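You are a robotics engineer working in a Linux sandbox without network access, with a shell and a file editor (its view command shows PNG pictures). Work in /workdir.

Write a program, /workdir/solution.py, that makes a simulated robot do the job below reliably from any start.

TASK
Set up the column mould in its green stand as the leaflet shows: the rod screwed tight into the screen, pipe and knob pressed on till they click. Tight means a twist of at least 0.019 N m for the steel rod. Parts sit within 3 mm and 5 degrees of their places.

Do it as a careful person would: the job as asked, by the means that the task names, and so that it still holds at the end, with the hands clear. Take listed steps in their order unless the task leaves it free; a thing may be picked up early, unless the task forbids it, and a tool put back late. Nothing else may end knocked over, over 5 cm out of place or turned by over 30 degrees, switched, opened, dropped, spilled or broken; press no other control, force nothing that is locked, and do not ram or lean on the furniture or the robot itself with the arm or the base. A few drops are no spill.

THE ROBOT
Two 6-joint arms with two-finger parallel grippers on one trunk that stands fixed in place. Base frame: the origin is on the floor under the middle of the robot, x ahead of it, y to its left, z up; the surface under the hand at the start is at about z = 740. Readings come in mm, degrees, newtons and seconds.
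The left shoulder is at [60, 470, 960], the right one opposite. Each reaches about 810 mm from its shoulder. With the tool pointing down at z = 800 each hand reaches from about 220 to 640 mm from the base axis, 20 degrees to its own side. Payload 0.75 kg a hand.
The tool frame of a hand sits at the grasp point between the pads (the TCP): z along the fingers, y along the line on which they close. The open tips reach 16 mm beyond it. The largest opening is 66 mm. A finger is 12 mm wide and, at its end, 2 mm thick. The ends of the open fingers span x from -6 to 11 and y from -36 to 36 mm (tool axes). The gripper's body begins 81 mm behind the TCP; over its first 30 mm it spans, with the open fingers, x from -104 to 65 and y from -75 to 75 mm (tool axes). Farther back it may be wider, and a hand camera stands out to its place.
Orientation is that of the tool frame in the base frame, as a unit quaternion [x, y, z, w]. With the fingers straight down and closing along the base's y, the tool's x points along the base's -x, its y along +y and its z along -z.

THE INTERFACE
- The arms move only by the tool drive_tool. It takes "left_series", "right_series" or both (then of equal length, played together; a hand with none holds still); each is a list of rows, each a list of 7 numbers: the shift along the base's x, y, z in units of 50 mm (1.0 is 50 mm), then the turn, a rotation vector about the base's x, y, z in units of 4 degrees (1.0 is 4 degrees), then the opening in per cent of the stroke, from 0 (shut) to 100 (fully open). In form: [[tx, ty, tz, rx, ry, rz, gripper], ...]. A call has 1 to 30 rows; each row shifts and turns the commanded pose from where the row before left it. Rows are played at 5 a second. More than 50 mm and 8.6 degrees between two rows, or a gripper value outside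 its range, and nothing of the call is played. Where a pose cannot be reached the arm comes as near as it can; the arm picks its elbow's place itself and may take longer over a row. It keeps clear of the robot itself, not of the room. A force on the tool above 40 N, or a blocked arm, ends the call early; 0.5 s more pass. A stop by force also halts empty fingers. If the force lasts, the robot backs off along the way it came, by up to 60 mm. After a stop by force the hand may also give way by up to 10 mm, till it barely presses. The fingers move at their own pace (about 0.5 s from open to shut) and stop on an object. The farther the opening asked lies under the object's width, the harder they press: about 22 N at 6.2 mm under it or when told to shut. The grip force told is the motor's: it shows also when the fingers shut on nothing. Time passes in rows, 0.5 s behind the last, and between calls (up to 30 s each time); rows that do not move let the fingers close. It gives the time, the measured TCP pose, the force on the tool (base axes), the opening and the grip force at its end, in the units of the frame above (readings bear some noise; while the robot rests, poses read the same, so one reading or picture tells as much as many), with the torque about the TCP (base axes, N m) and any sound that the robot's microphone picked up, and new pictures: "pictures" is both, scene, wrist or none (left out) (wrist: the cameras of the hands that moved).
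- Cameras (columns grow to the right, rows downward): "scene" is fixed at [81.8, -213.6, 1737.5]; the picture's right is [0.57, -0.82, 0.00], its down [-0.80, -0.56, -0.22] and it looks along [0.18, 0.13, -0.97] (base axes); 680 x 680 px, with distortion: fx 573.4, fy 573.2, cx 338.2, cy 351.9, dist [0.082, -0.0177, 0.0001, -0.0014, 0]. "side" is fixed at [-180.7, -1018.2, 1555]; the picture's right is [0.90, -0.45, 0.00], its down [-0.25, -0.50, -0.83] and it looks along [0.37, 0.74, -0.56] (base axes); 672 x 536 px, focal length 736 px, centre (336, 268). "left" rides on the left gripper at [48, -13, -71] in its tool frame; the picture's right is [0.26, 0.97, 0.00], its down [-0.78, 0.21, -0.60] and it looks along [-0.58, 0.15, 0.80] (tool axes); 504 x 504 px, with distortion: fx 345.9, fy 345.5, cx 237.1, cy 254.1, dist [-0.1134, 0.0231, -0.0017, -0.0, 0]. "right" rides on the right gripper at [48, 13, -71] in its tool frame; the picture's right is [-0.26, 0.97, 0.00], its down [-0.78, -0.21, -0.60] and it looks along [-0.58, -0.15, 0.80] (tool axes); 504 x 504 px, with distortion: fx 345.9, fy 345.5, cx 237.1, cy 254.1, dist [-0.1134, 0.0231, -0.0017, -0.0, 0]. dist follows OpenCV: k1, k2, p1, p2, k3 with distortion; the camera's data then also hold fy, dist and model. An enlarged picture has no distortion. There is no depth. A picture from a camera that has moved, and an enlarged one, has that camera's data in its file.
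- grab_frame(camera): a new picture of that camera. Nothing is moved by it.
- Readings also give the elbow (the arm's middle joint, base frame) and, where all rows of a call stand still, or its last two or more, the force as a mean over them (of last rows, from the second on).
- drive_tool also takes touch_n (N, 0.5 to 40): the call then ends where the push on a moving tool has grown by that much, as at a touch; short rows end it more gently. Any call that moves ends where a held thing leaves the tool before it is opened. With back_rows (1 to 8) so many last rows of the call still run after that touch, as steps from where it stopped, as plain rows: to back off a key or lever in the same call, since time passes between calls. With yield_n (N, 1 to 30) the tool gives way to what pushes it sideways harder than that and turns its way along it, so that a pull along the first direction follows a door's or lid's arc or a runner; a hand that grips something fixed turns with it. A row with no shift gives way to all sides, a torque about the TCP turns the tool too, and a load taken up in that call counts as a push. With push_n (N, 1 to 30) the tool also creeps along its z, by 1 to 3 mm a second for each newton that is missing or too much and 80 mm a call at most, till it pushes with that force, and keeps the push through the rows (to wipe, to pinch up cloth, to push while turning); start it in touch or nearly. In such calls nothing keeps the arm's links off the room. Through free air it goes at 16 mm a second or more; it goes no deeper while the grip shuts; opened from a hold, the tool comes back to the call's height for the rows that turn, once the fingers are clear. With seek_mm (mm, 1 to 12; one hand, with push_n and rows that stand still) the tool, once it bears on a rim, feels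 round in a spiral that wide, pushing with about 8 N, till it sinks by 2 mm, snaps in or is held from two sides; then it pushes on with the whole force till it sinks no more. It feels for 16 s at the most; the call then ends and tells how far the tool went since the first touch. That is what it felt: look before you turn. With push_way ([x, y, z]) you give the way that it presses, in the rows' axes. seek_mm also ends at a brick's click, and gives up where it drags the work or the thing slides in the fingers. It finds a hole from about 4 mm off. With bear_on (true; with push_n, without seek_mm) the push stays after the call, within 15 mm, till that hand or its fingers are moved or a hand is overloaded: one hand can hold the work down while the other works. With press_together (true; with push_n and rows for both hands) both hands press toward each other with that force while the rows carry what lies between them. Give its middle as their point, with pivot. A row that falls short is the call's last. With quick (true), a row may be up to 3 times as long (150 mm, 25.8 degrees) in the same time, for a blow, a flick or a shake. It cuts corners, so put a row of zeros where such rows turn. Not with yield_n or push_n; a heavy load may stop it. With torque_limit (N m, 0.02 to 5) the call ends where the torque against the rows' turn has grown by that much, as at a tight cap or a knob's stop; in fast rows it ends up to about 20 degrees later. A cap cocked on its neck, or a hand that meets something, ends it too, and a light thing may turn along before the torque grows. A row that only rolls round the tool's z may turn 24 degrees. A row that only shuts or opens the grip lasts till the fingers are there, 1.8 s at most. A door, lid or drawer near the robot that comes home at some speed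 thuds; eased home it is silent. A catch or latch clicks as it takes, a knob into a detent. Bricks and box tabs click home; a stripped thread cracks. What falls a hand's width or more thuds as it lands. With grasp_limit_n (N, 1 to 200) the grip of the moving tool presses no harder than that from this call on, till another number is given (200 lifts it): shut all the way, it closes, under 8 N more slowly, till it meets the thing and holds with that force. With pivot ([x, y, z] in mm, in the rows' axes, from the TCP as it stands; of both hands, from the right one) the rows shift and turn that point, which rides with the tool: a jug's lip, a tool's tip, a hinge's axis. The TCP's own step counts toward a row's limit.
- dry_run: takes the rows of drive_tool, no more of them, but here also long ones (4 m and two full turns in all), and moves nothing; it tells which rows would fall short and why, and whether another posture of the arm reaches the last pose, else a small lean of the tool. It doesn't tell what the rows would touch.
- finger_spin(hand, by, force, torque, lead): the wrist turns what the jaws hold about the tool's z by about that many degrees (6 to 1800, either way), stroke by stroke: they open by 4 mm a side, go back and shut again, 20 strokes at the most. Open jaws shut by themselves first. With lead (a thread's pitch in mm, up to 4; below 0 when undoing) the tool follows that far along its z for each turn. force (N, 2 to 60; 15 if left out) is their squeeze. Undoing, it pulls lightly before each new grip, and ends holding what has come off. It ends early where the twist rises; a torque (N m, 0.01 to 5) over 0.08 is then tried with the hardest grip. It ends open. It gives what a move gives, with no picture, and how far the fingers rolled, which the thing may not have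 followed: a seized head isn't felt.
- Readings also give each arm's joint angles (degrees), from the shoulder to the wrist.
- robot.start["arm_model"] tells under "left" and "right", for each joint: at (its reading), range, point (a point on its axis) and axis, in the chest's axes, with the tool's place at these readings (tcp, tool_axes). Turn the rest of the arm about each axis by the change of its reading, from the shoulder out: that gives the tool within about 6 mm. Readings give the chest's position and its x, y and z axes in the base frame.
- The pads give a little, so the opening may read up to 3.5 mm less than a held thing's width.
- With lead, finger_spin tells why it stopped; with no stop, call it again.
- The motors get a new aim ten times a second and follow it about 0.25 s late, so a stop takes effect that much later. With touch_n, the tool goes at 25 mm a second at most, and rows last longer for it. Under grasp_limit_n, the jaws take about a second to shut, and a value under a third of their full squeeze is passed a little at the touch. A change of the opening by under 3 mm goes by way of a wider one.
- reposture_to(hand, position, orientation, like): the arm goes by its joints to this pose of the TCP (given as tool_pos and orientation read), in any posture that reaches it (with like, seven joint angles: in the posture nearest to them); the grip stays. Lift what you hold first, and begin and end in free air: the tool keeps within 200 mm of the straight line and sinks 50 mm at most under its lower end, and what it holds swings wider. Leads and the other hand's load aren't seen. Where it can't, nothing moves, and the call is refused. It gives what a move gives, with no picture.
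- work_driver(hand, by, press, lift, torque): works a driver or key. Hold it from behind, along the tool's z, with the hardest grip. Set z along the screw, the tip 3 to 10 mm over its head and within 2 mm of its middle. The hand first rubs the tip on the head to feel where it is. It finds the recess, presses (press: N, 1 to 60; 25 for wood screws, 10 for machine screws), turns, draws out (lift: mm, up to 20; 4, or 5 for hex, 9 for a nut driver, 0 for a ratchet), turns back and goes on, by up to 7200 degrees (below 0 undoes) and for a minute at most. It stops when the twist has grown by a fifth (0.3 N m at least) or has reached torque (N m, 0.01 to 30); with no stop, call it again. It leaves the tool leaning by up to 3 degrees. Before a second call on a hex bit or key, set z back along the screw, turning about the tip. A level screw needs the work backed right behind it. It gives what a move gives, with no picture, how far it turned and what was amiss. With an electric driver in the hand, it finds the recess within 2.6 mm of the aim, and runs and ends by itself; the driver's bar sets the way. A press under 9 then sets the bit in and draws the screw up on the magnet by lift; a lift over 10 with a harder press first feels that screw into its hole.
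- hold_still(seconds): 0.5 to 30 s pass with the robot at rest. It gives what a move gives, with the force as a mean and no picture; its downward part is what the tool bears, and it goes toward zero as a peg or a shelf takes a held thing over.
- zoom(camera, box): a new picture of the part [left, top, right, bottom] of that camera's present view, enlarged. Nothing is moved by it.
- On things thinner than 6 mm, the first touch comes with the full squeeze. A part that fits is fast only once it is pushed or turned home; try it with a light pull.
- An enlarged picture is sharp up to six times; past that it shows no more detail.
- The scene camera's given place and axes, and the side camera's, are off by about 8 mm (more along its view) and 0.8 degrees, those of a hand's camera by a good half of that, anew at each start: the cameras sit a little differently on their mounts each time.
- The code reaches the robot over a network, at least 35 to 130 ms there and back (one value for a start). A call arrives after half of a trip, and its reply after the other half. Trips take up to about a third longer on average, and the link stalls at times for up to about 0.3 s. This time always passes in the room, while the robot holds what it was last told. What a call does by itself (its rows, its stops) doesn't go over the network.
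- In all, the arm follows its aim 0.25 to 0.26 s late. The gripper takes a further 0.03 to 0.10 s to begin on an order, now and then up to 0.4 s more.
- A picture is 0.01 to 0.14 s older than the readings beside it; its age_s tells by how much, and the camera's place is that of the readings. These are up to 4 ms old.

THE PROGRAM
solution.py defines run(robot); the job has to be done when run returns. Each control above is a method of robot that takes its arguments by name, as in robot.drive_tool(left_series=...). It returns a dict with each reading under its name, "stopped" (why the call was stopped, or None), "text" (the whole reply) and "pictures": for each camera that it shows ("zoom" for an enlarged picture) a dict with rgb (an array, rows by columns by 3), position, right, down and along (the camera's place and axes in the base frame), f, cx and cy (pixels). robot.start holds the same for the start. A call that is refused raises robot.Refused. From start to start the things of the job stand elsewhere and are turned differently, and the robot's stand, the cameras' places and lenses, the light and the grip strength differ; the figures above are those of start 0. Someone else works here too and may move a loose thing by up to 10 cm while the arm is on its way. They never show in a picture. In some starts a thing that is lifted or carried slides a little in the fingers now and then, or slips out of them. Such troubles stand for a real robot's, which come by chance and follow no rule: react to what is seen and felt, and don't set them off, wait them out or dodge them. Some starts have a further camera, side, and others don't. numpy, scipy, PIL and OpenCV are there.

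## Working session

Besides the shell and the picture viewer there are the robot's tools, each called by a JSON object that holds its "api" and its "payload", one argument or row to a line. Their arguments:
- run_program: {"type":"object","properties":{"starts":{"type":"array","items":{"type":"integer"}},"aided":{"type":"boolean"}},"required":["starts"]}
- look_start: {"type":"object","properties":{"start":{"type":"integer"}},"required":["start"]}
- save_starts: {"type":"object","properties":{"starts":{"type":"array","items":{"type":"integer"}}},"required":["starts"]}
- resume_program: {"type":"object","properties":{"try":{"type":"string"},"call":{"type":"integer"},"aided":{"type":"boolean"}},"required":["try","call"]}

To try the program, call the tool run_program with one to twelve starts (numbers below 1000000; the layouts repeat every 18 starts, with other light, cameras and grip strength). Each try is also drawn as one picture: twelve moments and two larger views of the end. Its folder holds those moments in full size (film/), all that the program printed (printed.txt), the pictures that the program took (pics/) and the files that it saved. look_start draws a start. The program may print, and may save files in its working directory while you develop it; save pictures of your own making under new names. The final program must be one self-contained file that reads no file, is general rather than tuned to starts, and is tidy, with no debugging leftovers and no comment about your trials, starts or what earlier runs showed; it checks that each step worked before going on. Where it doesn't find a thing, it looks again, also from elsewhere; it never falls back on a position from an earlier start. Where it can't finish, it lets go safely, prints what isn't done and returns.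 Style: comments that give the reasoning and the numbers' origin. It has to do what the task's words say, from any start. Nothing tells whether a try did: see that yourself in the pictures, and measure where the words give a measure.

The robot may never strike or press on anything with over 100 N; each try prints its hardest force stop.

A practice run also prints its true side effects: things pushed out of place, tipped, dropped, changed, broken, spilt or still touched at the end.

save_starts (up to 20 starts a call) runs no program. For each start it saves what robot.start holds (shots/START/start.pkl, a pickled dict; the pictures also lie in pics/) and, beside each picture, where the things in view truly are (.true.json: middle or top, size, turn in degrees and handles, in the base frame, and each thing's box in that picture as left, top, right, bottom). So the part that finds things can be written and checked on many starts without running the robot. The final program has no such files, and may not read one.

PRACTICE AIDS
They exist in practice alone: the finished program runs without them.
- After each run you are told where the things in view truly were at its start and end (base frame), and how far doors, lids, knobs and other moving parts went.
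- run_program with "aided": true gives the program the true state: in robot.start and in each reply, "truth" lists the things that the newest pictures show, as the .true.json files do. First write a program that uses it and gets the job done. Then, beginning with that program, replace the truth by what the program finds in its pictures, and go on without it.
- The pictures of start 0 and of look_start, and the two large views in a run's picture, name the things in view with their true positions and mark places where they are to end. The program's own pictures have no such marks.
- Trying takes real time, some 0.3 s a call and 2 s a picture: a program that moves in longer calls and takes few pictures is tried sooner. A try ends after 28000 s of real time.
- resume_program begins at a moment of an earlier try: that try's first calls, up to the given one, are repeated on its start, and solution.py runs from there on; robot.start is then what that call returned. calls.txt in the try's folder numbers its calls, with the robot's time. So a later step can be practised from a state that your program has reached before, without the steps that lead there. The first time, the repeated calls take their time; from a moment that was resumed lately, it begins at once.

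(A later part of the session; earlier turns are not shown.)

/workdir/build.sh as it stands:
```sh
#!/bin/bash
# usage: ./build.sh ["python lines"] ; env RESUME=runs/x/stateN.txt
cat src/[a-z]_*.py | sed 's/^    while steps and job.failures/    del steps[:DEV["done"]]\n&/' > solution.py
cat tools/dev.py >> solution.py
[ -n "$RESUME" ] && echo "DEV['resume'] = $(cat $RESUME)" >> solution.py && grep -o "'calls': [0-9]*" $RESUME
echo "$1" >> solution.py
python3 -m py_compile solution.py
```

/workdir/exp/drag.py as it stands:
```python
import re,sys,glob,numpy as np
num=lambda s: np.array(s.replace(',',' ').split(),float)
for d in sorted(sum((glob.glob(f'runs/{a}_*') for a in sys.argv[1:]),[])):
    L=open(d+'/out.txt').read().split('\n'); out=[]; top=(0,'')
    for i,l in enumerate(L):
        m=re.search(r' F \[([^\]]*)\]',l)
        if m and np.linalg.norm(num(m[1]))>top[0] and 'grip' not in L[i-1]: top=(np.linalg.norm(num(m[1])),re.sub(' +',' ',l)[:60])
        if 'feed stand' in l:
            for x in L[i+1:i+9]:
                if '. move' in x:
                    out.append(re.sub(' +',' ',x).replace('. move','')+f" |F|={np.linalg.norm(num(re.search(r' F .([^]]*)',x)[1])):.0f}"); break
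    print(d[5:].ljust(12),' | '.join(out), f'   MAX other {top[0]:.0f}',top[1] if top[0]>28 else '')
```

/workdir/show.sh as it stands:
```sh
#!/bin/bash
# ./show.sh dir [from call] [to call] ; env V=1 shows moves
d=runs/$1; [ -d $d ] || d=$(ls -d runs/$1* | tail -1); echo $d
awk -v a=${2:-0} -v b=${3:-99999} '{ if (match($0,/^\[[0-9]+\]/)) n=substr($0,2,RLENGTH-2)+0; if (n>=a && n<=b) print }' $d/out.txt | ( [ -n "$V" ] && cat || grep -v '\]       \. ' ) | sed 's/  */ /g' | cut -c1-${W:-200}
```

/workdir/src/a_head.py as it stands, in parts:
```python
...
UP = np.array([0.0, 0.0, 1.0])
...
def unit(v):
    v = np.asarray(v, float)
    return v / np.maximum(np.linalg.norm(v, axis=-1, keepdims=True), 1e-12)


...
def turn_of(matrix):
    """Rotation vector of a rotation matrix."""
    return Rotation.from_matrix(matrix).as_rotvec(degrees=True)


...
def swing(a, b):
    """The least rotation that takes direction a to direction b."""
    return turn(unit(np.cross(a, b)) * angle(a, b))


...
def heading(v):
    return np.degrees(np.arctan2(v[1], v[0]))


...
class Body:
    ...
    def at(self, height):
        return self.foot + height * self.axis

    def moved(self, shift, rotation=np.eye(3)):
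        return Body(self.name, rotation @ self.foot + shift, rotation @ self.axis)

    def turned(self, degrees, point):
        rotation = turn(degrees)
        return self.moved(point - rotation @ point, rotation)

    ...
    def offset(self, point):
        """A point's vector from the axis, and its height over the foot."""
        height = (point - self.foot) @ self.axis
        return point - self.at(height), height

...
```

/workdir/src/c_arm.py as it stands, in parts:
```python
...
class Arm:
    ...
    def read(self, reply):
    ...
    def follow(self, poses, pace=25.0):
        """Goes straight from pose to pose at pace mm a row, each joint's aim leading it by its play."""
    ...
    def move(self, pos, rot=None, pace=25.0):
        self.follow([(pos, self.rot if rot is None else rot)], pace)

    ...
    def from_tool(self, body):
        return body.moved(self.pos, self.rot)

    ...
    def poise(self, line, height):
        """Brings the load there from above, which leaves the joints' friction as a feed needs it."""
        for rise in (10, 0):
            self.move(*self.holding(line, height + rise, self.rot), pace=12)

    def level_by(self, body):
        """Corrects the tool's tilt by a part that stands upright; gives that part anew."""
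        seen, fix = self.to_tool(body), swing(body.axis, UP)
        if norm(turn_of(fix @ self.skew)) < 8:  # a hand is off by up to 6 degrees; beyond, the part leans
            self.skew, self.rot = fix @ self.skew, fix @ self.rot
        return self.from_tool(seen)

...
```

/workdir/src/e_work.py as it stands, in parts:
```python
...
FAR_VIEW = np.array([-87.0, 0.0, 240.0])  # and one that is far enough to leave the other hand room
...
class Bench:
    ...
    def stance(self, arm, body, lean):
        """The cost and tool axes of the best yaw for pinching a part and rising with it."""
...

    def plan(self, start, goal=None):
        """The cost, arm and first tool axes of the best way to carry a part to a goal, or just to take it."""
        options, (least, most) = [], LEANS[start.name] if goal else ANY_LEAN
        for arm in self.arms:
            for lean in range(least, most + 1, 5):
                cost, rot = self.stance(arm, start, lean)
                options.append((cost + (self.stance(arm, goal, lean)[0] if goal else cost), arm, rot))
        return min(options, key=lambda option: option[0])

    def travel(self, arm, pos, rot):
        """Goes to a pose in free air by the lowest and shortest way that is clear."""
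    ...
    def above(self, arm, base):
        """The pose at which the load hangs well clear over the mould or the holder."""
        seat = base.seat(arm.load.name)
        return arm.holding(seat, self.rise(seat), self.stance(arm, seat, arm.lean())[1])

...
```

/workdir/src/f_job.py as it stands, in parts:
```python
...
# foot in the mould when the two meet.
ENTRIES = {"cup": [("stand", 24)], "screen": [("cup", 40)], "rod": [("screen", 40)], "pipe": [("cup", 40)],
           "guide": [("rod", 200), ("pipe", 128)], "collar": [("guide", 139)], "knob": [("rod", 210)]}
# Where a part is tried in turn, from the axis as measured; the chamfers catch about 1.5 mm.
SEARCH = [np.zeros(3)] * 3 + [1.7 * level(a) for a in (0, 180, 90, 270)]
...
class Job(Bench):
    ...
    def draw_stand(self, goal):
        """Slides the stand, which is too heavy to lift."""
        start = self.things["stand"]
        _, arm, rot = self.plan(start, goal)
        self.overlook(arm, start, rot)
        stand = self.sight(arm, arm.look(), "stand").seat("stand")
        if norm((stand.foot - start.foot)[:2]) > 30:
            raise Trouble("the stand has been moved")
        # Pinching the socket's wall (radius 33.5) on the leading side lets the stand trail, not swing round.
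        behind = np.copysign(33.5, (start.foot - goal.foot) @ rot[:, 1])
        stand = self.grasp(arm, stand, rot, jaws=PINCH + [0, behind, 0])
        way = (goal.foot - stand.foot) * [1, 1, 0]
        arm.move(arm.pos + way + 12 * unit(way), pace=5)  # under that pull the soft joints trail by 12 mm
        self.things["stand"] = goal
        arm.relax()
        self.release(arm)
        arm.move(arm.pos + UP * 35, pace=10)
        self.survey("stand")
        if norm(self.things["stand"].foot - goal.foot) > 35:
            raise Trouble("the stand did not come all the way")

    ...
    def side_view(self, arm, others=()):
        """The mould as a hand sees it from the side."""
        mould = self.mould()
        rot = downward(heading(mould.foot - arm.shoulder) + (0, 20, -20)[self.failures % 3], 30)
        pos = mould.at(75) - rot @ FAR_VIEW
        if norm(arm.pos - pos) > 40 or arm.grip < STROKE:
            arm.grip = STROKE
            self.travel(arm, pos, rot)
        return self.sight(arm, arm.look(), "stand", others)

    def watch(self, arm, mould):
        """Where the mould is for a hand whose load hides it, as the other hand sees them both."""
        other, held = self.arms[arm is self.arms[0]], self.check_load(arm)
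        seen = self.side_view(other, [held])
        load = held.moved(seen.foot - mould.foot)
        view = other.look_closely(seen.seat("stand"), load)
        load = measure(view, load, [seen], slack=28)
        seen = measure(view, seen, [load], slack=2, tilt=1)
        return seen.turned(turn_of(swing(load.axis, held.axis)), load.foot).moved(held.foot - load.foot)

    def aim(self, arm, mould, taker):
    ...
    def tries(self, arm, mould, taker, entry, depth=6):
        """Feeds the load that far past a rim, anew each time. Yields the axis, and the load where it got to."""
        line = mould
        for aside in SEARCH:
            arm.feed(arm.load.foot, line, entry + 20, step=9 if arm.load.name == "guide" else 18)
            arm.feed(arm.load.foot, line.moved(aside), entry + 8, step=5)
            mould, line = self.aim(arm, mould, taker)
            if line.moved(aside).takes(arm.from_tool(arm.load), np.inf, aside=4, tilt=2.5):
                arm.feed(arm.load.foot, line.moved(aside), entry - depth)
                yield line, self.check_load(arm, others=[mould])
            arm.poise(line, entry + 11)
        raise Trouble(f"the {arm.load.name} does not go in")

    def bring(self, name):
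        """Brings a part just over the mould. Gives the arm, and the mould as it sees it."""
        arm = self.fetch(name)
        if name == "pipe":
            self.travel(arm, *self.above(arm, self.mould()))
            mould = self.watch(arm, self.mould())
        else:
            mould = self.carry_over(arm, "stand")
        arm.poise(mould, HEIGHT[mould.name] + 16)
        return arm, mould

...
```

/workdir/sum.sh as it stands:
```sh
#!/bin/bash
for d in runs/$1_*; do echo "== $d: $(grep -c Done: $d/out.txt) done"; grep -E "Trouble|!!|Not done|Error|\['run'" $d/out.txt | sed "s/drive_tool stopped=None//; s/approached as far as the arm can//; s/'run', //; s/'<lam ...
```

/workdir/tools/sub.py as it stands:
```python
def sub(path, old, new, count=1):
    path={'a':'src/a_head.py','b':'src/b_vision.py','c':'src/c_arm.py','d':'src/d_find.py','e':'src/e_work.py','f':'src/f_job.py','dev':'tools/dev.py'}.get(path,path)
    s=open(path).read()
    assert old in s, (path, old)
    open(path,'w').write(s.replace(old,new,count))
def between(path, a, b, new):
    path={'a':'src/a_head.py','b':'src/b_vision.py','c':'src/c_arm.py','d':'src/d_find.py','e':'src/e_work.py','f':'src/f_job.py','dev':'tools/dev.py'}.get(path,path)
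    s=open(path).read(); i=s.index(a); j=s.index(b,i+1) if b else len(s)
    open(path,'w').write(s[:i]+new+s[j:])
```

```bash
cd /workdir && mkdir -p old/v10 && cp src/*.py old/v10/ && python3 - <<'EOF'
exec(open('tools/sub.py').read())
sub('f','mould.at(75) - rot @ FAR_VIEW','mould.at(100) - rot @ FAR_VIEW')
sub('f','''ENTRIES = {"cup": [("stand", 24)], "screen": [("cup", 40)], "rod": [("screen", 40)], "pipe": [("cup", 40)],
           "guide": [("rod", 200), ("pipe", 128)], "collar": [("guide", 139)], "knob": [("rod", 210)]}''',
'''ENTRIES = {"cup": [("stand", 24)], "screen": [("cup", 40)], "rod": [("screen", 40)],
           "pipe": [("rod", 210), ("cup", 40)], "guide": [("rod", 200), ("pipe", 128)],
           "collar": [("guide", 139)], "knob": [("rod", 210)]}''')
sub('f','''        return seen.turned(turn_of(swing(load.axis, held.axis)), load.foot).moved(held.foot - load.foot)
''','''        seen = seen.turned(turn_of(swing(load.axis, held.axis)), load.foot)
        return arm.level_by(seen.moved(held.foot - load.foot))
''')
sub('f','''            arm.poise(line, entry + 11)
''','''            # Only a feed feels what is under it, so the way to the next try never leads down.
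            arm.poise(line, max(entry + 11, line.offset(arm.from_tool(arm.load).foot)[1] + 3))
''')
sub('f','''        if name == "pipe":
            self.travel(arm, *self.above(arm, self.mould()))
            mould = self.watch(arm, self.mould())
        else:
''','''        if name == "pipe":  # it fills the hand's view, so the map must do till the other hand watches
            mould = self.mould()
            self.travel(arm, *self.above(arm, mould))
        else:
''')
sub('f','''        arm.move(arm.pos + way + 12 * unit(way), pace=5)  # under that pull the soft joints trail by 12 mm
''','''        # Under that load the soft joints trail by 12 mm; pushing outward they would also bear down by as much.
        outward = max(np.cos(np.radians(heading(way) - heading(goal.foot - arm.shoulder))), 0)
        arm.move(arm.pos + way + 12 * (unit(way) + outward * UP), pace=5)
''')
EOF
./build.sh "DEV['max_troubles']=8; DEV['stop']='bringing'"
```

```text
(no output)
```

{"api": "run_program", "payload": {
  "starts": [82,83,64,72,58,53],
  "aided": true
}}

```text
start 82: the program ran to its end; ended at 135 s after 82 calls; force stops 0; side effects: none; picture: runs/051_start82/film.png
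truly, at the start (base frame, mm): iron stand middle [314.0, 166.0, 752.0], turned 99.0 degrees; end cup middle [264.0, -96.0, 753.0], turned -9.0 degrees; flower screen middle [454.0, -111.0, 751.0], turned 144.0 degrees; rod guide middle [585.0, -296.0, 750.0], turned -90.0 degrees; pouring collar middle [555.0, 75.0, 760.0], turned 4.0 degrees; steel rod middle [447.0, -304.0, 843.0], turned -81.0 degrees; mould pipe middle [302.0, -187.0, 795.0], turned -146.0 degrees; pull knob middle [337.0, -293.0, 751.0], turned -36.0 degrees; rod holder middle [447.0, -304.0, 764.0], turned -81.0 degrees; column mould leaflet middle [730.0, 21.0, 873.0], turned -86.0 degrees
truly, at the end (base frame, mm): iron stand middle [308.0, -51.0, 752.0], turned 102.0 degrees; end cup middle [303.0, -426.0, 753.0], turned 105.0 degrees; flower screen middle [454.0, -111.0, 751.0], turned 144.0 degrees; rod guide middle [585.0, -296.0, 750.0], turned -90.0 degrees; pouring collar middle [555.0, 75.0, 760.0], turned 4.0 degrees; steel rod middle [447.0, -304.0, 843.0], turned -81.0 degrees; mould pipe middle [302.0, -187.0, 795.0], turned -146.0 degrees; pull knob middle [337.0, -293.0, 751.0], turned -36.0 degrees; rod holder middle [447.0, -304.0, 764.0], turned -81.0 degrees
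done 2 troubles 0 calls 82 t 135.0 cpu 33

start 83: the program ran to its end; ended at 117 s after 82 calls; force stops 0; side effects: none; picture: runs/051_start83/film.png
truly, at the start (base frame, mm): iron stand middle [327.0, 44.0, 752.0], turned 102.0 degrees; end cup middle [314.0, -121.0, 753.0], turned -103.0 degrees; flower screen middle [256.0, -340.0, 751.0], turned -76.0 degrees; rod guide middle [423.0, -90.0, 750.0], turned -93.0 degrees; pouring collar middle [342.0, 225.0, 760.0], turned 122.0 degrees; steel rod middle [452.0, -242.0, 843.0], turned -119.0 degrees; mould pipe middle [482.0, 135.0, 795.0], turned -173.0 degrees; pull knob middle [258.0, -211.0, 751.0], turned -130.0 degrees; rod holder middle [452.0, -242.0, 764.0], turned -119.0 degrees; column mould leaflet middle [704.0, -91.0, 873.0], turned -72.0 degrees
truly, at the end (base frame, mm): iron stand middle [308.0, -44.0, 752.0], turned 102.0 degrees; end cup middle [402.0, -414.0, 753.0], turned -147.0 degrees; flower screen middle [256.0, -340.0, 751.0], turned -76.0 degrees; rod guide middle [423.0, -90.0, 750.0], turned -93.0 degrees; pouring collar middle [342.0, 225.0, 760.0], turned 122.0 degrees; steel rod middle [452.0, -242.0, 843.0], turned -119.0 degrees; mould pipe middle [482.0, 135.0, 795.0], turned -173.0 degrees; pull knob middle [258.0, -211.0, 751.0], turned -130.0 degrees; rod holder middle [452.0, -242.0, 764.0], turned -119.0 degrees
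done 2 troubles 0 calls 82 t 117.2 cpu 28

start 64: the program ran to its end; ended at 132 s after 81 calls; force stops 0; side effects: none; picture: runs/051_start64/film.png
truly, at the start (base frame, mm): iron stand middle [314.0, 166.0, 752.0], turned 99.0 degrees; end cup middle [264.0, -96.0, 753.0], turned -9.0 degrees; flower screen middle [454.0, -111.0, 751.0], turned 144.0 degrees; rod guide middle [585.0, -296.0, 750.0], turned -90.0 degrees; pouring collar middle [555.0, 75.0, 760.0], turned 4.0 degrees; steel rod middle [447.0, -304.0, 843.0], turned -81.0 degrees; mould pipe middle [302.0, -187.0, 795.0], turned -146.0 degrees; pull knob middle [337.0, -293.0, 751.0], turned -36.0 degrees; rod holder middle [447.0, -304.0, 764.0], turned -81.0 degrees; column mould leaflet middle [730.0, 21.0, 873.0], turned -86.0 degrees
truly, at the end (base frame, mm): iron stand middle [306.0, -52.0, 752.0], turned 101.0 degrees; end cup middle [288.0, -400.0, 753.0], turned 112.0 degrees; flower screen middle [454.0, -111.0, 751.0], turned 144.0 degrees; rod guide middle [585.0, -296.0, 750.0], turned -90.0 degrees; pouring collar middle [555.0, 75.0, 760.0], turned 4.0 degrees; steel rod middle [447.0, -304.0, 843.0], turned -81.0 degrees; mould pipe middle [302.0, -187.0, 795.0], turned -146.0 degrees; pull knob middle [337.0, -293.0, 751.0], turned -36.0 degrees; rod holder middle [447.0, -304.0, 764.0], turned -81.0 degrees
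done 2 troubles 0 calls 81 t 132.3 cpu 30

start 72: the program ran to its end; ended at 122 s after 85 calls; force stops 0; side effects: none; picture: runs/051_start72/film.png
truly, at the start (base frame, mm): iron stand middle [402.0, -37.0, 752.0], turned 5.0 degrees; end cup middle [474.0, 163.0, 753.0], turned 149.0 degrees; flower screen middle [324.0, -408.0, 751.0], turned -115.0 degrees; rod guide middle [285.0, -298.0, 750.0], turned -140.0 degrees; pouring collar middle [241.0, 115.0, 760.0], turned -49.0 degrees; steel rod middle [398.0, -278.0, 843.0], turned -90.0 degrees; mould pipe middle [253.0, -13.0, 795.0], turned -131.0 degrees; pull knob middle [402.0, -410.0, 751.0], turned -21.0 degrees; rod holder middle [398.0, -278.0, 764.0], turned -90.0 degrees; column mould leaflet middle [644.0, -205.0, 873.0], turned -100.0 degrees
truly, at the end (base frame, mm): iron stand middle [279.0, -60.0, 752.0], turned 7.0 degrees; end cup middle [474.0, 163.0, 753.0], turned 149.0 degrees; flower screen middle [324.0, -408.0, 751.0], turned -115.0 degrees; rod guide middle [285.0, -298.0, 750.0], turned -140.0 degrees; pouring collar middle [241.0, 115.0, 760.0], turned -49.0 degrees; steel rod middle [398.0, -278.0, 843.0], turned -90.0 degrees; mould pipe middle [521.0, -507.0, 795.0], turned 163.0 degrees; pull knob middle [402.0, -410.0, 751.0], turned -21.0 degrees; rod holder middle [398.0, -278.0, 764.0], turned -90.0 degrees
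done 2 troubles 0 calls 85 t 122.2 cpu 23

start 58: the program ran to its end; ended at 154 s after 88 calls; force stops 0; side effects: none; picture: runs/051_start58/film.png
truly, at the start (base frame, mm): iron stand middle [535.0, 41.0, 752.0], turned 89.0 degrees; end cup middle [368.0, 162.0, 753.0], turned 18.0 degrees; flower screen middle [299.0, -231.0, 751.0], turned -180.0 degrees; rod guide middle [450.0, -97.0, 750.0], turned 51.0 degrees; pouring collar middle [576.0, 176.0, 760.0], turned -44.0 degrees; steel rod middle [561.0, -142.0, 843.0], turned -98.0 degrees; mould pipe middle [478.0, 202.0, 795.0], turned 149.0 degrees; pull knob middle [336.0, 41.0, 751.0], turned -154.0 degrees; rod holder middle [561.0, -142.0, 764.0], turned -98.0 degrees
truly, at the end (base frame, mm): iron stand middle [362.0, -78.0, 752.0], turned 78.0 degrees; end cup middle [368.0, 162.0, 753.0], turned 18.0 degrees; flower screen middle [299.0, -231.0, 751.0], turned -180.0 degrees; rod guide middle [449.0, -256.0, 750.0], turned 20.0 degrees; pouring collar middle [576.0, 176.0, 760.0], turned -44.0 degrees; steel rod middle [561.0, -142.0, 843.0], turned -98.0 degrees; mould pipe middle [478.0, 202.0, 795.0], turned 149.0 degrees; pull knob middle [336.0, 41.0, 751.0], turned -154.0 degrees
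done 2 troubles 0 calls 88 t 153.8 cpu 48

start 53: the program ran to its end; ended at 172 s after 110 calls; force stops 1, the hardest at 40 N; side effects: none; picture: runs/051_start53/film.png
truly, at the start (base frame, mm): iron stand middle [315.0, 84.0, 752.0], turned 169.0 degrees; end cup middle [477.0, 123.0, 753.0], turned -93.0 degrees; flower screen middle [421.0, -293.0, 751.0], turned 38.0 degrees; rod guide middle [376.0, -117.0, 750.0], turned -28.0 degrees; pouring collar middle [510.0, -56.0, 760.0], turned 146.0 degrees; steel rod middle [537.0, -230.0, 843.0], turned -64.0 degrees; mould pipe middle [398.0, 277.0, 795.0], turned 142.0 degrees; pull knob middle [254.0, -93.0, 751.0], turned -148.0 degrees; rod holder middle [537.0, -230.0, 764.0], turned -64.0 degrees
truly, at the end (base frame, mm): iron stand middle [304.0, -20.0, 752.0], turned 170.0 degrees; end cup middle [477.0, 123.0, 753.0], turned -93.0 degrees; flower screen middle [421.0, -293.0, 751.0], turned 38.0 degrees; rod guide middle [376.0, -117.0, 750.0], turned -28.0 degrees; pouring collar middle [510.0, -56.0, 760.0], turned 146.0 degrees; steel rod middle [537.0, -230.0, 843.0], turned -64.0 degrees; mould pipe middle [398.0, 277.0, 795.0], turned 142.0 degrees; pull knob middle [283.0, -222.0, 751.0], turned -162.0 degrees; rod holder middle [537.0, -230.0, 764.0], turned -64.0 degrees
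done 2 troubles 1 calls 110 t 171.6 cpu 45
```

```bash
cd /workdir; python3 exp/drag.py 051; ./sum.sh 051; V=1 W=150 ./show.sh 051_start53 62 82
```

```text
051_start53  [101]  left [335.4 -32. 772.7] err [ 7.8 9.9 -9.5] 1.0 F [-12.1 30.3 1.1] |F|=33    MAX other 33 [101] . move left [335.4 -32. 772.7] err [ 7.8 9.9 -9.5] 1.0
051_start58  [79]  left [351.1 -96.3 774.6] err [17.8 10.3 4.4] 2.1 F [-1. 28.1 3.3] |F|=28    MAX other 24 
051_start64  [72]  left [337. -56.7 770.5] err [ 2.3 9.3 -11.5] 0.9 F [-10.5 28.5 3.6] |F|=31    MAX other 27 
051_start72  [76]  right [252.3 -35. 774.6] err [ 6.8 -1.4 1.7] 1.0 F [ 11.9 15.2 -11.6] |F|=23    MAX other 20 
051_start82  [73]  left [338.7 -55. 770.3] err [ 5.6 8.8 -11.6] 1.2 F [-10. 29.6 5.8] |F|=32    MAX other 25 
051_start83  [73]  left [278.3 -67.3 773.4] err [ 9.8 11.2 -7.7] 2.0 F [-3.8 28.9 5. ] |F|=30    MAX other 28 [74] . move left [278.4 -67.4 773.4] err [ 0.1 -0.1 0. ] 0.3
== runs/051_start53: 2 done
[78] !! drive_tool stopped=stopped in row 4 (left hand): the force on the tool passed its limit at 40 N (the readings are from after the stop); the commanded pose is now the measured one ['s
[78] Trouble with bringing the stand within reach: stopped in row 4 (left hand): the force on the tool passed its limit at 40 N (the readings are from after the stop); the commanded pose is 
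[78] ['make_site', 'draw_stand', 'move', 'follow', 'drive']
[79] !! ['stops so far: 1, the hardest at 40 N']
[80] !! ['stops so far: 1, the hardest at 40 N']
[81] !! ['stops so far: 1, the hardest at 40 N']
[82] !! ['stops so far: 1, the hardest at 40 N']
[83] !! ['stops so far: 1, the hardest at 40 N']
[84] !! ['stops so far: 1, the hardest at 40 N']
[85] !! ['stops so far: 1, the hardest at 40 N']
[87] !! ['stops so far: 1, the hardest at 40 N']
[88] !! ['stops so far: 1, the hardest at 40 N']
[89] !! ['stops so far: 1, the hardest at 40 N']
[90] !! ['stops so far: 1, the hardest at 40 N']
[93] !! ['stops so far: 1, the hardest at 40 N']
[95] !! ['stops so far: 1, the hardest at 40 N']
[96] !! ['stops so far: 1, the hardest at 40 N']
[97] !! ['stops so far: 1, the hardest at 40 N']
[98] !! ['stops so far: 1, the hardest at 40 N']
[99] !! ['stops so far: 1, the hardest at 40 N']
[100] !! ['stops so far: 1, the hardest at 40 N']
[101] !! ['stops so far: 1, the hardest at 40 N']
[102] !! ['stops so far: 1, the hardest at 40 N']
[103] !! ['stops so far: 1, the hardest at 40 N']
[104] !! ['stops so far: 1, the hardest at 40 N']
[105] !! ['stops so far: 1, the hardest at 40 N']
[106] !! ['stops so far: 1, the hardest at 40 N']
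[107] !! ['stops so far: 1, the hardest at 40 N']
[108] !! ['stops so far: 1, the hardest at 40 N']
[109] !! ['stops so far: 1, the hardest at 40 N']
== runs/051_start58: 2 done
== runs/051_start64: 2 done
== runs/051_start72: 2 done
== runs/051_start82: 2 done
== runs/051_start83: 2 done
runs/051_start53
[62] fit mould to stand [313.5 80.7 739.4] tilt [0. 0.7] q 0.93 n 180 moved [-0.9 -0.6 -0.6] | stand [315.0, 84.0] z740.0 t0 y169.0
[63] fit mould to stand [313.4 81. 739.4] tilt [0.1 0.7] q 0.95 n 184 moved [-0.1 0.3 -0.1] | stand [315.0, 84.0] z740.0 t0 y169.0
[63] skew left [1.8 0.9 0. ]
[64] . move left [284.2 67.3 798.3] err [-1.3 3.4 -6.1] 1.0 F [-5.6 12.8 5.7]
[65] fit stand [312.5 81.8 739.9] tilt [ 0.4 -0.6] q 0.91 n 125 moved [-1.1 -0.5 1. ] | stand [315.0, 84.0] z740.0 t0 y169.0
[66] . move left [285.9 62.2 791.8] err [ 1.1 -0.7 1.5] 0.7 F [-5.3 12.3 5.5]
[67] . n stand miss [ 2. -3.3] h 38.6 push -0.1 F [ 3.2 -3.2 5.7] w 23.9 | stand [315.0, 84.0] z740.0 t0 y169.0
[68] . n stand miss [ 0.9 -1.5] h 37.2 push -0.4 F [ 3.8 -5.2 5.4] w 23.9 | stand [315.0, 84.0] z740.0 t0 y169.0
[69] . n stand miss [-0.1 -1.4] h 35.7 push 0.1 F [ 3.5 -3.8 5.9] w 23.9 | stand [315.0, 84.0] z740.0 t0 y169.0
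[70] . b stand miss [-0.7 -0.7] h 33.4 push 0.3 F [ 1.5 -3.8 6.1] w 23.9 | stand [315.0, 84.0] z740.0 t0 y169.0
[71] . n stand miss [-0.9 -0.1] h 29.1 push -0.2 F [ 1.9 -3.4 5.5] w 23.9 | stand [315.0, 84.0] z740.0 t0 y169.0
[72] . n stand miss [-0.5 0.7] h 23.4 push -0.6 F [ 0.7 -4.3 5. ] w 23.9 | stand [315.0, 84.0] z740.0 t0 y169.0
[73] . n stand miss [0.4 1.3] h 22.2 push -0.6 F [ 0.4 -5.1 5. ] w 23.9 | stand [315.0, 84.0] z740.0 t0 y169.0
[73] feed stand to 22.5: 22.2 n 7 miss [0.4 1.3] push -0.6 | stand [315.0, 84.0] z740.0 t0 y169.0
[74] . n miss [312.6 83.4] h 772.5 push -0.7 F [-5.4 12. 4.6] w 23.9 | 
[75] . n miss [312.6 83. ] h 772.3 push 0.2 F [-6.7 14.4 5.6] w 24.1 | 
[76] . n miss [312.4 81.8] h 772.0 push -1.1 F [-5.2 14.3 4.2] w 24.1 | 
[77] grip left 0 -> 6.7
[78] !! drive_tool stopped=stopped in row 4 (left hand): the force on the tool passed its limit at 40 N (the readings are from after the stop); the co
[78] Trouble with bringing the stand within reach: stopped in row 4 (left hand): the force on the tool passed its limit at 40 N (the readings are from
[78] ['run', 'make_site', 'draw_stand', 'move', 'follow', 'drive']
[79] !! drive_tool stopped=None ['stops so far: 1, the hardest at 40 N']
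[79] . move left [285.6 56.9 771.9] err [0. 0.1 0.1] 0.0 F [ 4.3 -12.8 -2.9]
[80] !! drive_tool stopped=None ['stops so far: 1, the hardest at 40 N']
[80] grip left 16 -> 15.3
[81] !! drive_tool stopped=None ['stops so far: 1, the hardest at 40 N']
[81] . move left [283.4 62.5 815.8] err [-2.3 5.8 -5.2] 1.6 F [-1.1 1.9 -9.4]
[82] !! drive_tool stopped=None ['stops so far: 1, the hardest at 40 N']
[82] . move left [299.5 178.3 885.4] err [ 5.4 -4.1 3.7] 0.6 F [ 8.6 -12.1 -4.7]
```

```bash
cd /workdir && sed -i 's/grep -E "Trouble|!!|Not done|Error|\\\[.run." $d\/out.txt/& | grep -v "stops so far"/' sum.sh && cat sum.sh | cut -c1-250; ls exp shots | head -100 | tr '\n' ' '; grep -h "plan stand" runs/051_*/out.txt runs/049_*/out.txt | awk '$0 !~ /xxx/' | cut -c1-120 | head -60
```

```text
#!/bin/bash
for d in runs/$1_*; do echo "== $d: $(grep -c Done: $d/out.txt) done"; grep -E "Trouble|!!|Not done|Error|\['run'" $d/out.txt | grep -v "stops so far" | sed "s/drive_tool stopped=None//; s/approached as far as the arm can//; s/'run', //; s/'<lambda>'
exp: base0.py c1.py c2.py cl.py common.py drag.py e1.py e2.py fing.py geo.py k1.py kin0.py l.py o.py p.py p2.py p3.py p4.py plansim.py pop.py r1.py r2.py s1.py sightstat.py slides.py slides2.py t1.py t10.py t2.py t3.py t4.py t5.py t6.py t7.py t8.py t9.py tight.py v1.py v2.py vis0.py w2.py w76.py watch2.py watchstat.py  shots: 0 1 10 11 12 13 14 15 16 17 18 19 2 20 21 22 23 24 25 26 27 28 29 3 30 31 32 33 34 35 36 37 38 39 4 40 41 42 43 44 45 46 47 48 49 5 50 51 52 53 54 55 56 [11]   plan stand [291.7  94.4]->[291.7  94.4] left cost 0.0 lean 0 yaw 0
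[57]   plan stand [314.4  81.3]->[296.9 -22.7] left cost 0.4 lean 15 yaw 0
[86]   plan stand [314.6  75.5]->[296.9 -22.7] left cost 0.9 lean 15 yaw -45
[11]   plan stand [537.5  45. ]->[537.5  45. ] left cost 3.5 lean 30 yaw 15
[60]   plan stand [542.2  49.3]->[359.7 -70.7] left cost 2.8 lean 30 yaw 15
[10]   plan stand [315.5 171. ]->[315.5 171. ] left cost 0.0 lean 0 yaw 0
[55]   plan stand [313.1 163.3]->[302.6 -52.7] left cost 1.0 lean 20 yaw -45
[10]   plan stand [411.8 -35.5]->[411.8 -35.5] right cost 0.7 lean 20 yaw 0
[60]   plan stand [400.3 -33.5]->[283.5 -53. ] right cost 0.5 lean 15 yaw 0
[10]   plan stand [302.7 166.8]->[302.7 166.8] left cost 0.0 lean 0 yaw 0
[55]   plan stand [313.5 162.2]->[300.8 -49.6] left cost 0.9 lean 20 yaw -45
[10]   plan stand [336.4  37.5]->[336.4  37.5] left cost 0.2 lean 10 yaw 0
[56]   plan stand [326.2  43. ]->[300.4 -49.3] left cost 0.8 lean 20 yaw 0
[10]   plan stand [413.1  38.1]->[413.1  38.1] left cost 0.7 lean 20 yaw 0
[22]   plan stand [428.2  53.3]->[295.1  40.2] left cost 0.6 lean 15 yaw 0
[81]   plan stand [304.5  39.6]->[300.1  -9.8] left cost 0.3 lean 15 yaw 0
[11]   plan stand [285. -40.]->[285. -40.] right cost 0.0 lean 5 yaw 0
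[10]   plan stand [ 527.3 -104.2]->[ 527.3 -104.2] right cost 1.4 lean 30 yaw 0
[56]   plan stand [ 533.2 -100.4]->[350.9 -56.2] right cost 1.7 lean 25 yaw 0
[10]   plan stand [315.5 171. ]->[315.5 171. ] left cost 0.0 lean 0 yaw 0
[55]   plan stand [313.2 162.9]->[302.7 -53.1] left cost 1.0 lean 20 yaw 45
[10]   plan stand [307.5  42.5]->[307.5  42.5] left cost 0.1 lean 5 yaw 0
[55]   plan stand [327.1  43.2]->[299.6 -49.3] left cost 0.8 lean 20 yaw 0
[10]   plan stand [502.7 -63.2]->[502.7 -63.2] right cost 1.7 lean 30 yaw -15
[22]   plan stand [500.4 -54.4]->[302.1 -40.7] right cost 1.5 lean 25 yaw -15
[11]   plan stand [436.8 -85.5]->[436.8 -85.5] right cost 0.4 lean 15 yaw -0
[23]   plan stand [426.5 -76.7]->[304.7 -56.2] right cost 0.3 lean 15 yaw 0
[11]   plan stand [482.5 -48.6]->[482.5 -48.6] right cost 1.4 lean 30 yaw 0
[23]   plan stand [497.5 -52.6]->[305.  -44.1] right cost 1.4 lean 25 yaw 0
[10]   plan stand [362.5 -14. ]->[362.5 -14. ] right cost 0.5 lean 20 yaw 0
[22]   plan stand [364.8 -30. ]->[282.3 -56. ] right cost 0.3 lean 15 yaw -0
[10]   plan stand [368.2 -19.5]->[368.2 -19.5] right cost 0.5 lean 20 yaw 0
[22]   plan stand [358.6 -20.7]->[280.5 -51.1] right cost 0.4 lean 15 yaw 0
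[11]   plan stand [314.5 103.2]->[314.5 103.2] left cost 0.0 lean 0 yaw -0
[58]   plan stand [313.4  80.7]->[298.9 -22.5] left cost 0.4 lean 15 yaw 0
[10]   plan stand [411.8 -35.5]->[411.8 -35.5] right cost 0.7 lean 20 yaw 0
[60]   plan stand [400.9 -33. ]->[279.  -52.5] right cost 0.5 lean 15 yaw 0
[75]   plan stand [329.   27.5]->[274.  -52.5] left cost 0.7 lean 20 yaw -0
```

```bash
cd /workdir && python3 - <<'EOF'
exec(open('tools/sub.py').read())
sub('e','''    def plan(self, start, goal=None):''','''    def plan(self, start, goal=None, dislike=lambda arm: 0):''')
sub('e','''                options.append((cost + (self.stance(arm, goal, lean)[0] if goal else cost), arm, rot))
''','''                cost += (self.stance(arm, goal, lean)[0] if goal else cost) + dislike(arm)
                options.append((cost, arm, rot))
''')
sub('f','''        start = self.things["stand"]
        _, arm, rot = self.plan(start, goal)
''','''        start = self.things["stand"]

        def outward(arm):
            """How far (0 to 1) an arm would push rather than pull, which takes it near its force limit."""
            return max(np.cos(np.radians(heading(goal.foot - start.foot) - heading(goal.foot - arm.shoulder))), 0)

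        _, arm, rot = self.plan(start, goal, lambda arm: 4 * outward(arm))
''')
sub('f','''        # Under that load the soft joints trail by 12 mm; pushing outward they would also bear down by as much.
        outward = max(np.cos(np.radians(heading(way) - heading(goal.foot - arm.shoulder))), 0)
        arm.move(arm.pos + way + 12 * (unit(way) + outward * UP), pace=5)
''','''        # Under that load the soft joints trail by 12 mm; in pushing they would also bear down by as much.
        eased = arm.pos + 12 * outward(arm) * UP
        arm.follow([(eased, arm.rot), (eased + way + 12 * unit(way), arm.rot)], pace=5)
''')
EOF
./build.sh "DEV['max_troubles']=8; DEV['stop']='bringing'"
```

```text
(no output)
```

{"api": "run_program", "payload": {
  "starts": [82,83,61,58,53],
  "aided": true
}}

```text
start 82: the program ran to its end; ended at 137 s after 85 calls; force stops 0; side effects: none; picture: runs/052_start82/film.png
truly, at the start (base frame, mm): iron stand middle [314.0, 166.0, 752.0], turned 99.0 degrees; end cup middle [264.0, -96.0, 753.0], turned -9.0 degrees; flower screen middle [454.0, -111.0, 751.0], turned 144.0 degrees; rod guide middle [585.0, -296.0, 750.0], turned -90.0 degrees; pouring collar middle [555.0, 75.0, 760.0], turned 4.0 degrees; steel rod middle [447.0, -304.0, 843.0], turned -81.0 degrees; mould pipe middle [302.0, -187.0, 795.0], turned -146.0 degrees; pull knob middle [337.0, -293.0, 751.0], turned -36.0 degrees; rod holder middle [447.0, -304.0, 764.0], turned -81.0 degrees; column mould leaflet middle [730.0, 21.0, 873.0], turned -86.0 degrees
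truly, at the end (base frame, mm): iron stand middle [300.0, -50.0, 752.0], turned 101.0 degrees; end cup middle [304.0, -426.0, 753.0], turned 105.0 degrees; flower screen middle [454.0, -111.0, 751.0], turned 144.0 degrees; rod guide middle [585.0, -296.0, 750.0], turned -90.0 degrees; pouring collar middle [555.0, 75.0, 760.0], turned 4.0 degrees; steel rod middle [447.0, -304.0, 843.0], turned -81.0 degrees; mould pipe middle [302.0, -187.0, 795.0], turned -146.0 degrees; pull knob middle [337.0, -293.0, 751.0], turned -36.0 degrees; rod holder middle [447.0, -304.0, 764.0], turned -81.0 degrees
done 2 troubles 0 calls 85 t 136.9 cpu 34

start 83: the program ran to its end; ended at 118 s after 81 calls; force stops 0; side effects: none; picture: runs/052_start83/film.png
truly, at the start (base frame, mm): iron stand middle [327.0, 44.0, 752.0], turned 102.0 degrees; end cup middle [314.0, -121.0, 753.0], turned -103.0 degrees; flower screen middle [256.0, -340.0, 751.0], turned -76.0 degrees; rod guide middle [423.0, -90.0, 750.0], turned -93.0 degrees; pouring collar middle [342.0, 225.0, 760.0], turned 122.0 degrees; steel rod middle [452.0, -242.0, 843.0], turned -119.0 degrees; mould pipe middle [482.0, 135.0, 795.0], turned -173.0 degrees; pull knob middle [258.0, -211.0, 751.0], turned -130.0 degrees; rod holder middle [452.0, -242.0, 764.0], turned -119.0 degrees; column mould leaflet middle [704.0, -91.0, 873.0], turned -72.0 degrees
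truly, at the end (base frame, mm): iron stand middle [293.0, -63.0, 752.0], turned 99.0 degrees; end cup middle [401.0, -413.0, 753.0], turned -148.0 degrees; flower screen middle [256.0, -340.0, 751.0], turned -76.0 degrees; rod guide middle [423.0, -90.0, 750.0], turned -93.0 degrees; pouring collar middle [342.0, 225.0, 760.0], turned 122.0 degrees; steel rod middle [452.0, -242.0, 843.0], turned -119.0 degrees; mould pipe middle [482.0, 135.0, 795.0], turned -173.0 degrees; pull knob middle [258.0, -211.0, 751.0], turned -130.0 degrees; rod holder middle [452.0, -242.0, 764.0], turned -119.0 degrees
done 2 troubles 0 calls 81 t 118.3 cpu 29

start 61: the program ran to its end; ended at 163 s after 107 calls; force stops 0; side effects: none; picture: runs/052_start61/film.png
truly, at the start (base frame, mm): iron stand middle [427.0, 49.0, 752.0], turned -88.0 degrees; end cup middle [262.0, -114.0, 753.0], turned -35.0 degrees; flower screen middle [265.0, -227.0, 751.0], turned -101.0 degrees; rod guide middle [405.0, -303.0, 750.0], turned 107.0 degrees; pouring collar middle [585.0, 140.0, 760.0], turned -109.0 degrees; steel rod middle [421.0, -100.0, 843.0], turned -72.0 degrees; mould pipe middle [570.0, 242.0, 795.0], turned 97.0 degrees; pull knob middle [529.0, -185.0, 751.0], turned 37.0 degrees; rod holder middle [421.0, -100.0, 764.0], turned -72.0 degrees
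truly, at the end (base frame, mm): iron stand middle [290.0, -19.0, 752.0], turned -93.0 degrees; end cup middle [306.0, -404.0, 753.0], turned -63.0 degrees; flower screen middle [265.0, -227.0, 751.0], turned -101.0 degrees; rod guide middle [405.0, -303.0, 750.0], turned 107.0 degrees; pouring collar middle [585.0, 140.0, 760.0], turned -109.0 degrees; steel rod middle [421.0, -100.0, 843.0], turned -72.0 degrees; mould pipe middle [570.0, 242.0, 795.0], turned 97.0 degrees; pull knob middle [529.0, -185.0, 751.0], turned 37.0 degrees
done 2 troubles 0 calls 107 t 162.6 cpu 38

start 58: the program ran to its end; ended at 151 s after 85 calls; force stops 0; side effects: none; picture: runs/052_start58/film.png
truly, at the start (base frame, mm): iron stand middle [535.0, 41.0, 752.0], turned 89.0 degrees; end cup middle [368.0, 162.0, 753.0], turned 18.0 degrees; flower screen middle [299.0, -231.0, 751.0], turned -180.0 degrees; rod guide middle [450.0, -97.0, 750.0], turned 51.0 degrees; pouring collar middle [576.0, 176.0, 760.0], turned -44.0 degrees; steel rod middle [561.0, -142.0, 843.0], turned -98.0 degrees; mould pipe middle [478.0, 202.0, 795.0], turned 149.0 degrees; pull knob middle [336.0, 41.0, 751.0], turned -154.0 degrees; rod holder middle [561.0, -142.0, 764.0], turned -98.0 degrees
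truly, at the end (base frame, mm): iron stand middle [372.0, -73.0, 752.0], turned 79.0 degrees; end cup middle [368.0, 162.0, 753.0], turned 18.0 degrees; flower screen middle [299.0, -231.0, 751.0], turned -180.0 degrees; rod guide middle [449.0, -256.0, 750.0], turned 21.0 degrees; pouring collar middle [576.0, 176.0, 760.0], turned -44.0 degrees; steel rod middle [561.0, -142.0, 843.0], turned -98.0 degrees; mould pipe middle [478.0, 202.0, 795.0], turned 149.0 degrees; pull knob middle [336.0, 41.0, 751.0], turned -154.0 degrees
done 2 troubles 0 calls 85 t 151.2 cpu 48

start 53: the program ran to its end; ended at 137 s after 81 calls; force stops 0; side effects: none; picture: runs/052_start53/film.png
truly, at the start (base frame, mm): iron stand middle [315.0, 84.0, 752.0], turned 169.0 degrees; end cup middle [477.0, 123.0, 753.0], turned -93.0 degrees; flower screen middle [421.0, -293.0, 751.0], turned 38.0 degrees; rod guide middle [376.0, -117.0, 750.0], turned -28.0 degrees; pouring collar middle [510.0, -56.0, 760.0], turned 146.0 degrees; steel rod middle [537.0, -230.0, 843.0], turned -64.0 degrees; mould pipe middle [398.0, 277.0, 795.0], turned 142.0 degrees; pull knob middle [254.0, -93.0, 751.0], turned -148.0 degrees; rod holder middle [537.0, -230.0, 764.0], turned -64.0 degrees
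truly, at the end (base frame, mm): iron stand middle [296.0, -25.0, 752.0], turned 167.0 degrees; end cup middle [477.0, 123.0, 753.0], turned -93.0 degrees; flower screen middle [421.0, -293.0, 751.0], turned 38.0 degrees; rod guide middle [376.0, -117.0, 750.0], turned -28.0 degrees; pouring collar middle [510.0, -56.0, 760.0], turned 146.0 degrees; steel rod middle [537.0, -230.0, 843.0], turned -64.0 degrees; mould pipe middle [398.0, 277.0, 795.0], turned 142.0 degrees; pull knob middle [282.0, -222.0, 751.0], turned -163.0 degrees; rod holder middle [537.0, -230.0, 764.0], turned -64.0 degrees
done 2 troubles 0 calls 81 t 137.1 cpu 42
```

```bash
cd /workdir; python3 exp/drag.py 052; grep -h "plan stand" runs/052_*/out.txt | cut -c1-100
```

```text
052_start53  [72]  right [324.6 -43.6 772.6] err [-0.2 6.9 0.7] 1.1 F [ 8.8 19. -14.8] |F|=26    MAX other 20 
052_start58  [76]  left [361.8 -90.2 773.9] err [29.3 16.1 4.4] 2.7 F [ 0.5 32.6 7.9] |F|=34    MAX other 24 
052_start61  [39]  left [267. 20.4 775.2] err [9.2 2.2 0.4] 0.7 F [ 11.5 -11. -12.7] |F|=20 | [98]  right [325. -33.6 775. ] err [-3.8 3.2 -0.1] 0.8 F [ 9.7 18.7 -13. ] |F|=25    MAX other 32 [77] . n cup miss [1.9 0.4] h -1.1 push 20.5 F [-12.8 -5.1 2
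052_start82  [76]  left [301. -85.1 776.3] err [ 5.4 9.9 -8.8] 1.8 F [ 3.1 -4.6 11.3] |F|=13    MAX other 29 [54] . n cup miss [4.6 0.7] h -1.6 push 18.3 F [-3.7 -1.6 28
052_start83  [73]  right [324.4 -74. 776.3] err [-2.2 1.7 -0.4] 0.8 F [ 9. 17.5 -13. ] |F|=24    MAX other 19 
[11]   plan stand [291.7  94.4]->[291.7  94.4] left cost 0.0 lean 0 yaw 0
[57]   plan stand [314.6  81. ]->[297.1 -23. ] right cost 1.4 lean 25 yaw 0
[11]   plan stand [537.5  45. ]->[537.5  45. ] left cost 3.5 lean 30 yaw 15
[59]   plan stand [542.6  49. ]->[360.1 -71. ] left cost 3.2 lean 30 yaw 15
[10]   plan stand [413.1  38.1]->[413.1  38.1] left cost 0.7 lean 20 yaw 0
[22]   plan stand [428.2  53.1]->[295.2  40. ] left cost 0.6 lean 20 yaw 0
[82]   plan stand [302.2  39. ]->[300.2 -10. ] right cost 0.6 lean 20 yaw 0
[10]   plan stand [302.7 166.8]->[302.7 166.8] left cost 0.0 lean 0 yaw 0
[59]   plan stand [314.  162.2]->[301.2 -49.7] left cost 4.4 lean 20 yaw 45
[10]   plan stand [335.8  37.3]->[335.8  37.3] left cost 0.2 lean 10 yaw 0
[56]   plan stand [326.   43.4]->[300.3 -48.9] right cost 0.9 lean 20 yaw -0
```

```bash
cd /workdir && V=1 W=150 ./show.sh 052_start61 70 79; V=1 W=150 ./show.sh 052_start82 72 80
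```

```text
runs/052_start61
[70] . move right [ 306. -405.8 797.2] err [-2.1 -1.6 -1. ] 0.3 F [1.4 0.2 6.5]
[71] fit cup [ 303.1 -406.5 769. ] tilt [-0.1 -0.2] q 0.91 n 141 moved [-0. -0. -0.] | cup [302.0, -407.0] z768.0 t1 y-64.0
[71] load cup pinch [-0.1 0. 0. ] h 17.2 axis [-0.7 0.1] w 57.8
[72] . move right [ 306. -403.4 793.3] err [-2.1 0.8 -2.9] 0.8 F [-9.6 -2.6 3.1]
[73] . move right [ 308.5 -403.1 785.4] err [ 0.4 1.1 -0.8] 0.2 F [1.7 1. 6.3]
[74] . n cup miss [-1.4 -0. ] h 11.0 push -3.6 F [2.1 1.4 5.6] w 57.8 | cup [303.0, -405.0] z751.0 t2 y-64.0
[75] . n cup miss [-2.4 -0.7] h 4.0 push -2.2 F [-2.2 0.7 6.7] w 57.8 | cup [302.0, -406.0] z743.0 t2 y-64.0
[76] . n cup miss [-1.2 -0.4] h 0.6 push 1.2 F [-7.8 -3.7 9.9] w 57.8 | cup [303.0, -405.0] z740.0 t2 y-64.0
[77] . n cup miss [1.9 0.4] h -1.1 push 20.5 F [-12.8 -5.1 29.1] w 57.8 | cup [306.0, -404.0] z740.0 t0 y-63.0
[77] feed cup to -30: -1.1 n 4 miss [1.9 0.4] push 20.5 | cup [306.0, -404.0] z740.0 t0 y-63.0
[78] grip right 66 -> 66.0
[79] . move right [ 312.2 -404.4 804.9] err [ 2.8 -0.4 -0.2] 0.1 F [ -1.1 -0.9 -10.3]
runs/052_start82
[72] . n stand miss [-0. -1.1] h 23.5 push -1.1 F [ 1.1 -3.5 4.8] w 24.1 | stand [314.0, 166.0] z740.0 t0 y99.0
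[73] . n stand miss [-0.5 -0.4] h 22.4 push -1.1 F [ 1.5 -3.3 4.8] w 24.1 | stand [314.0, 166.0] z740.0 t0 y99.0
[73] feed stand to 22.5: 22.4 n 5 miss [-0.5 -0.4] push -1.1 | stand [314.0, 166.0] z740.0 t0 y99.0
[74] grip left 0 -> 7.1
[76] . move left [301. -85.1 776.3] err [ 5.4 9.9 -8.8] 1.8 F [ 3.1 -4.6 11.3]
[77] . move left [296.7 -87.7 776.7] err [-4.3 -2.6 0.4] 0.8 F [-5.5 25.4 -8.3]
[78] grip left 25 -> 24.2
[79] . move left [293.3 -92.4 808.2] err [-0.6 -0.1 -4.9] 0.6 F [ 2.8 -10. -6.2]
[80] . move left [298.6 10.1 851.1] err [0.4 0.3 0.8] 0.2 F [ 6.2 -16.8 -4.6]
```

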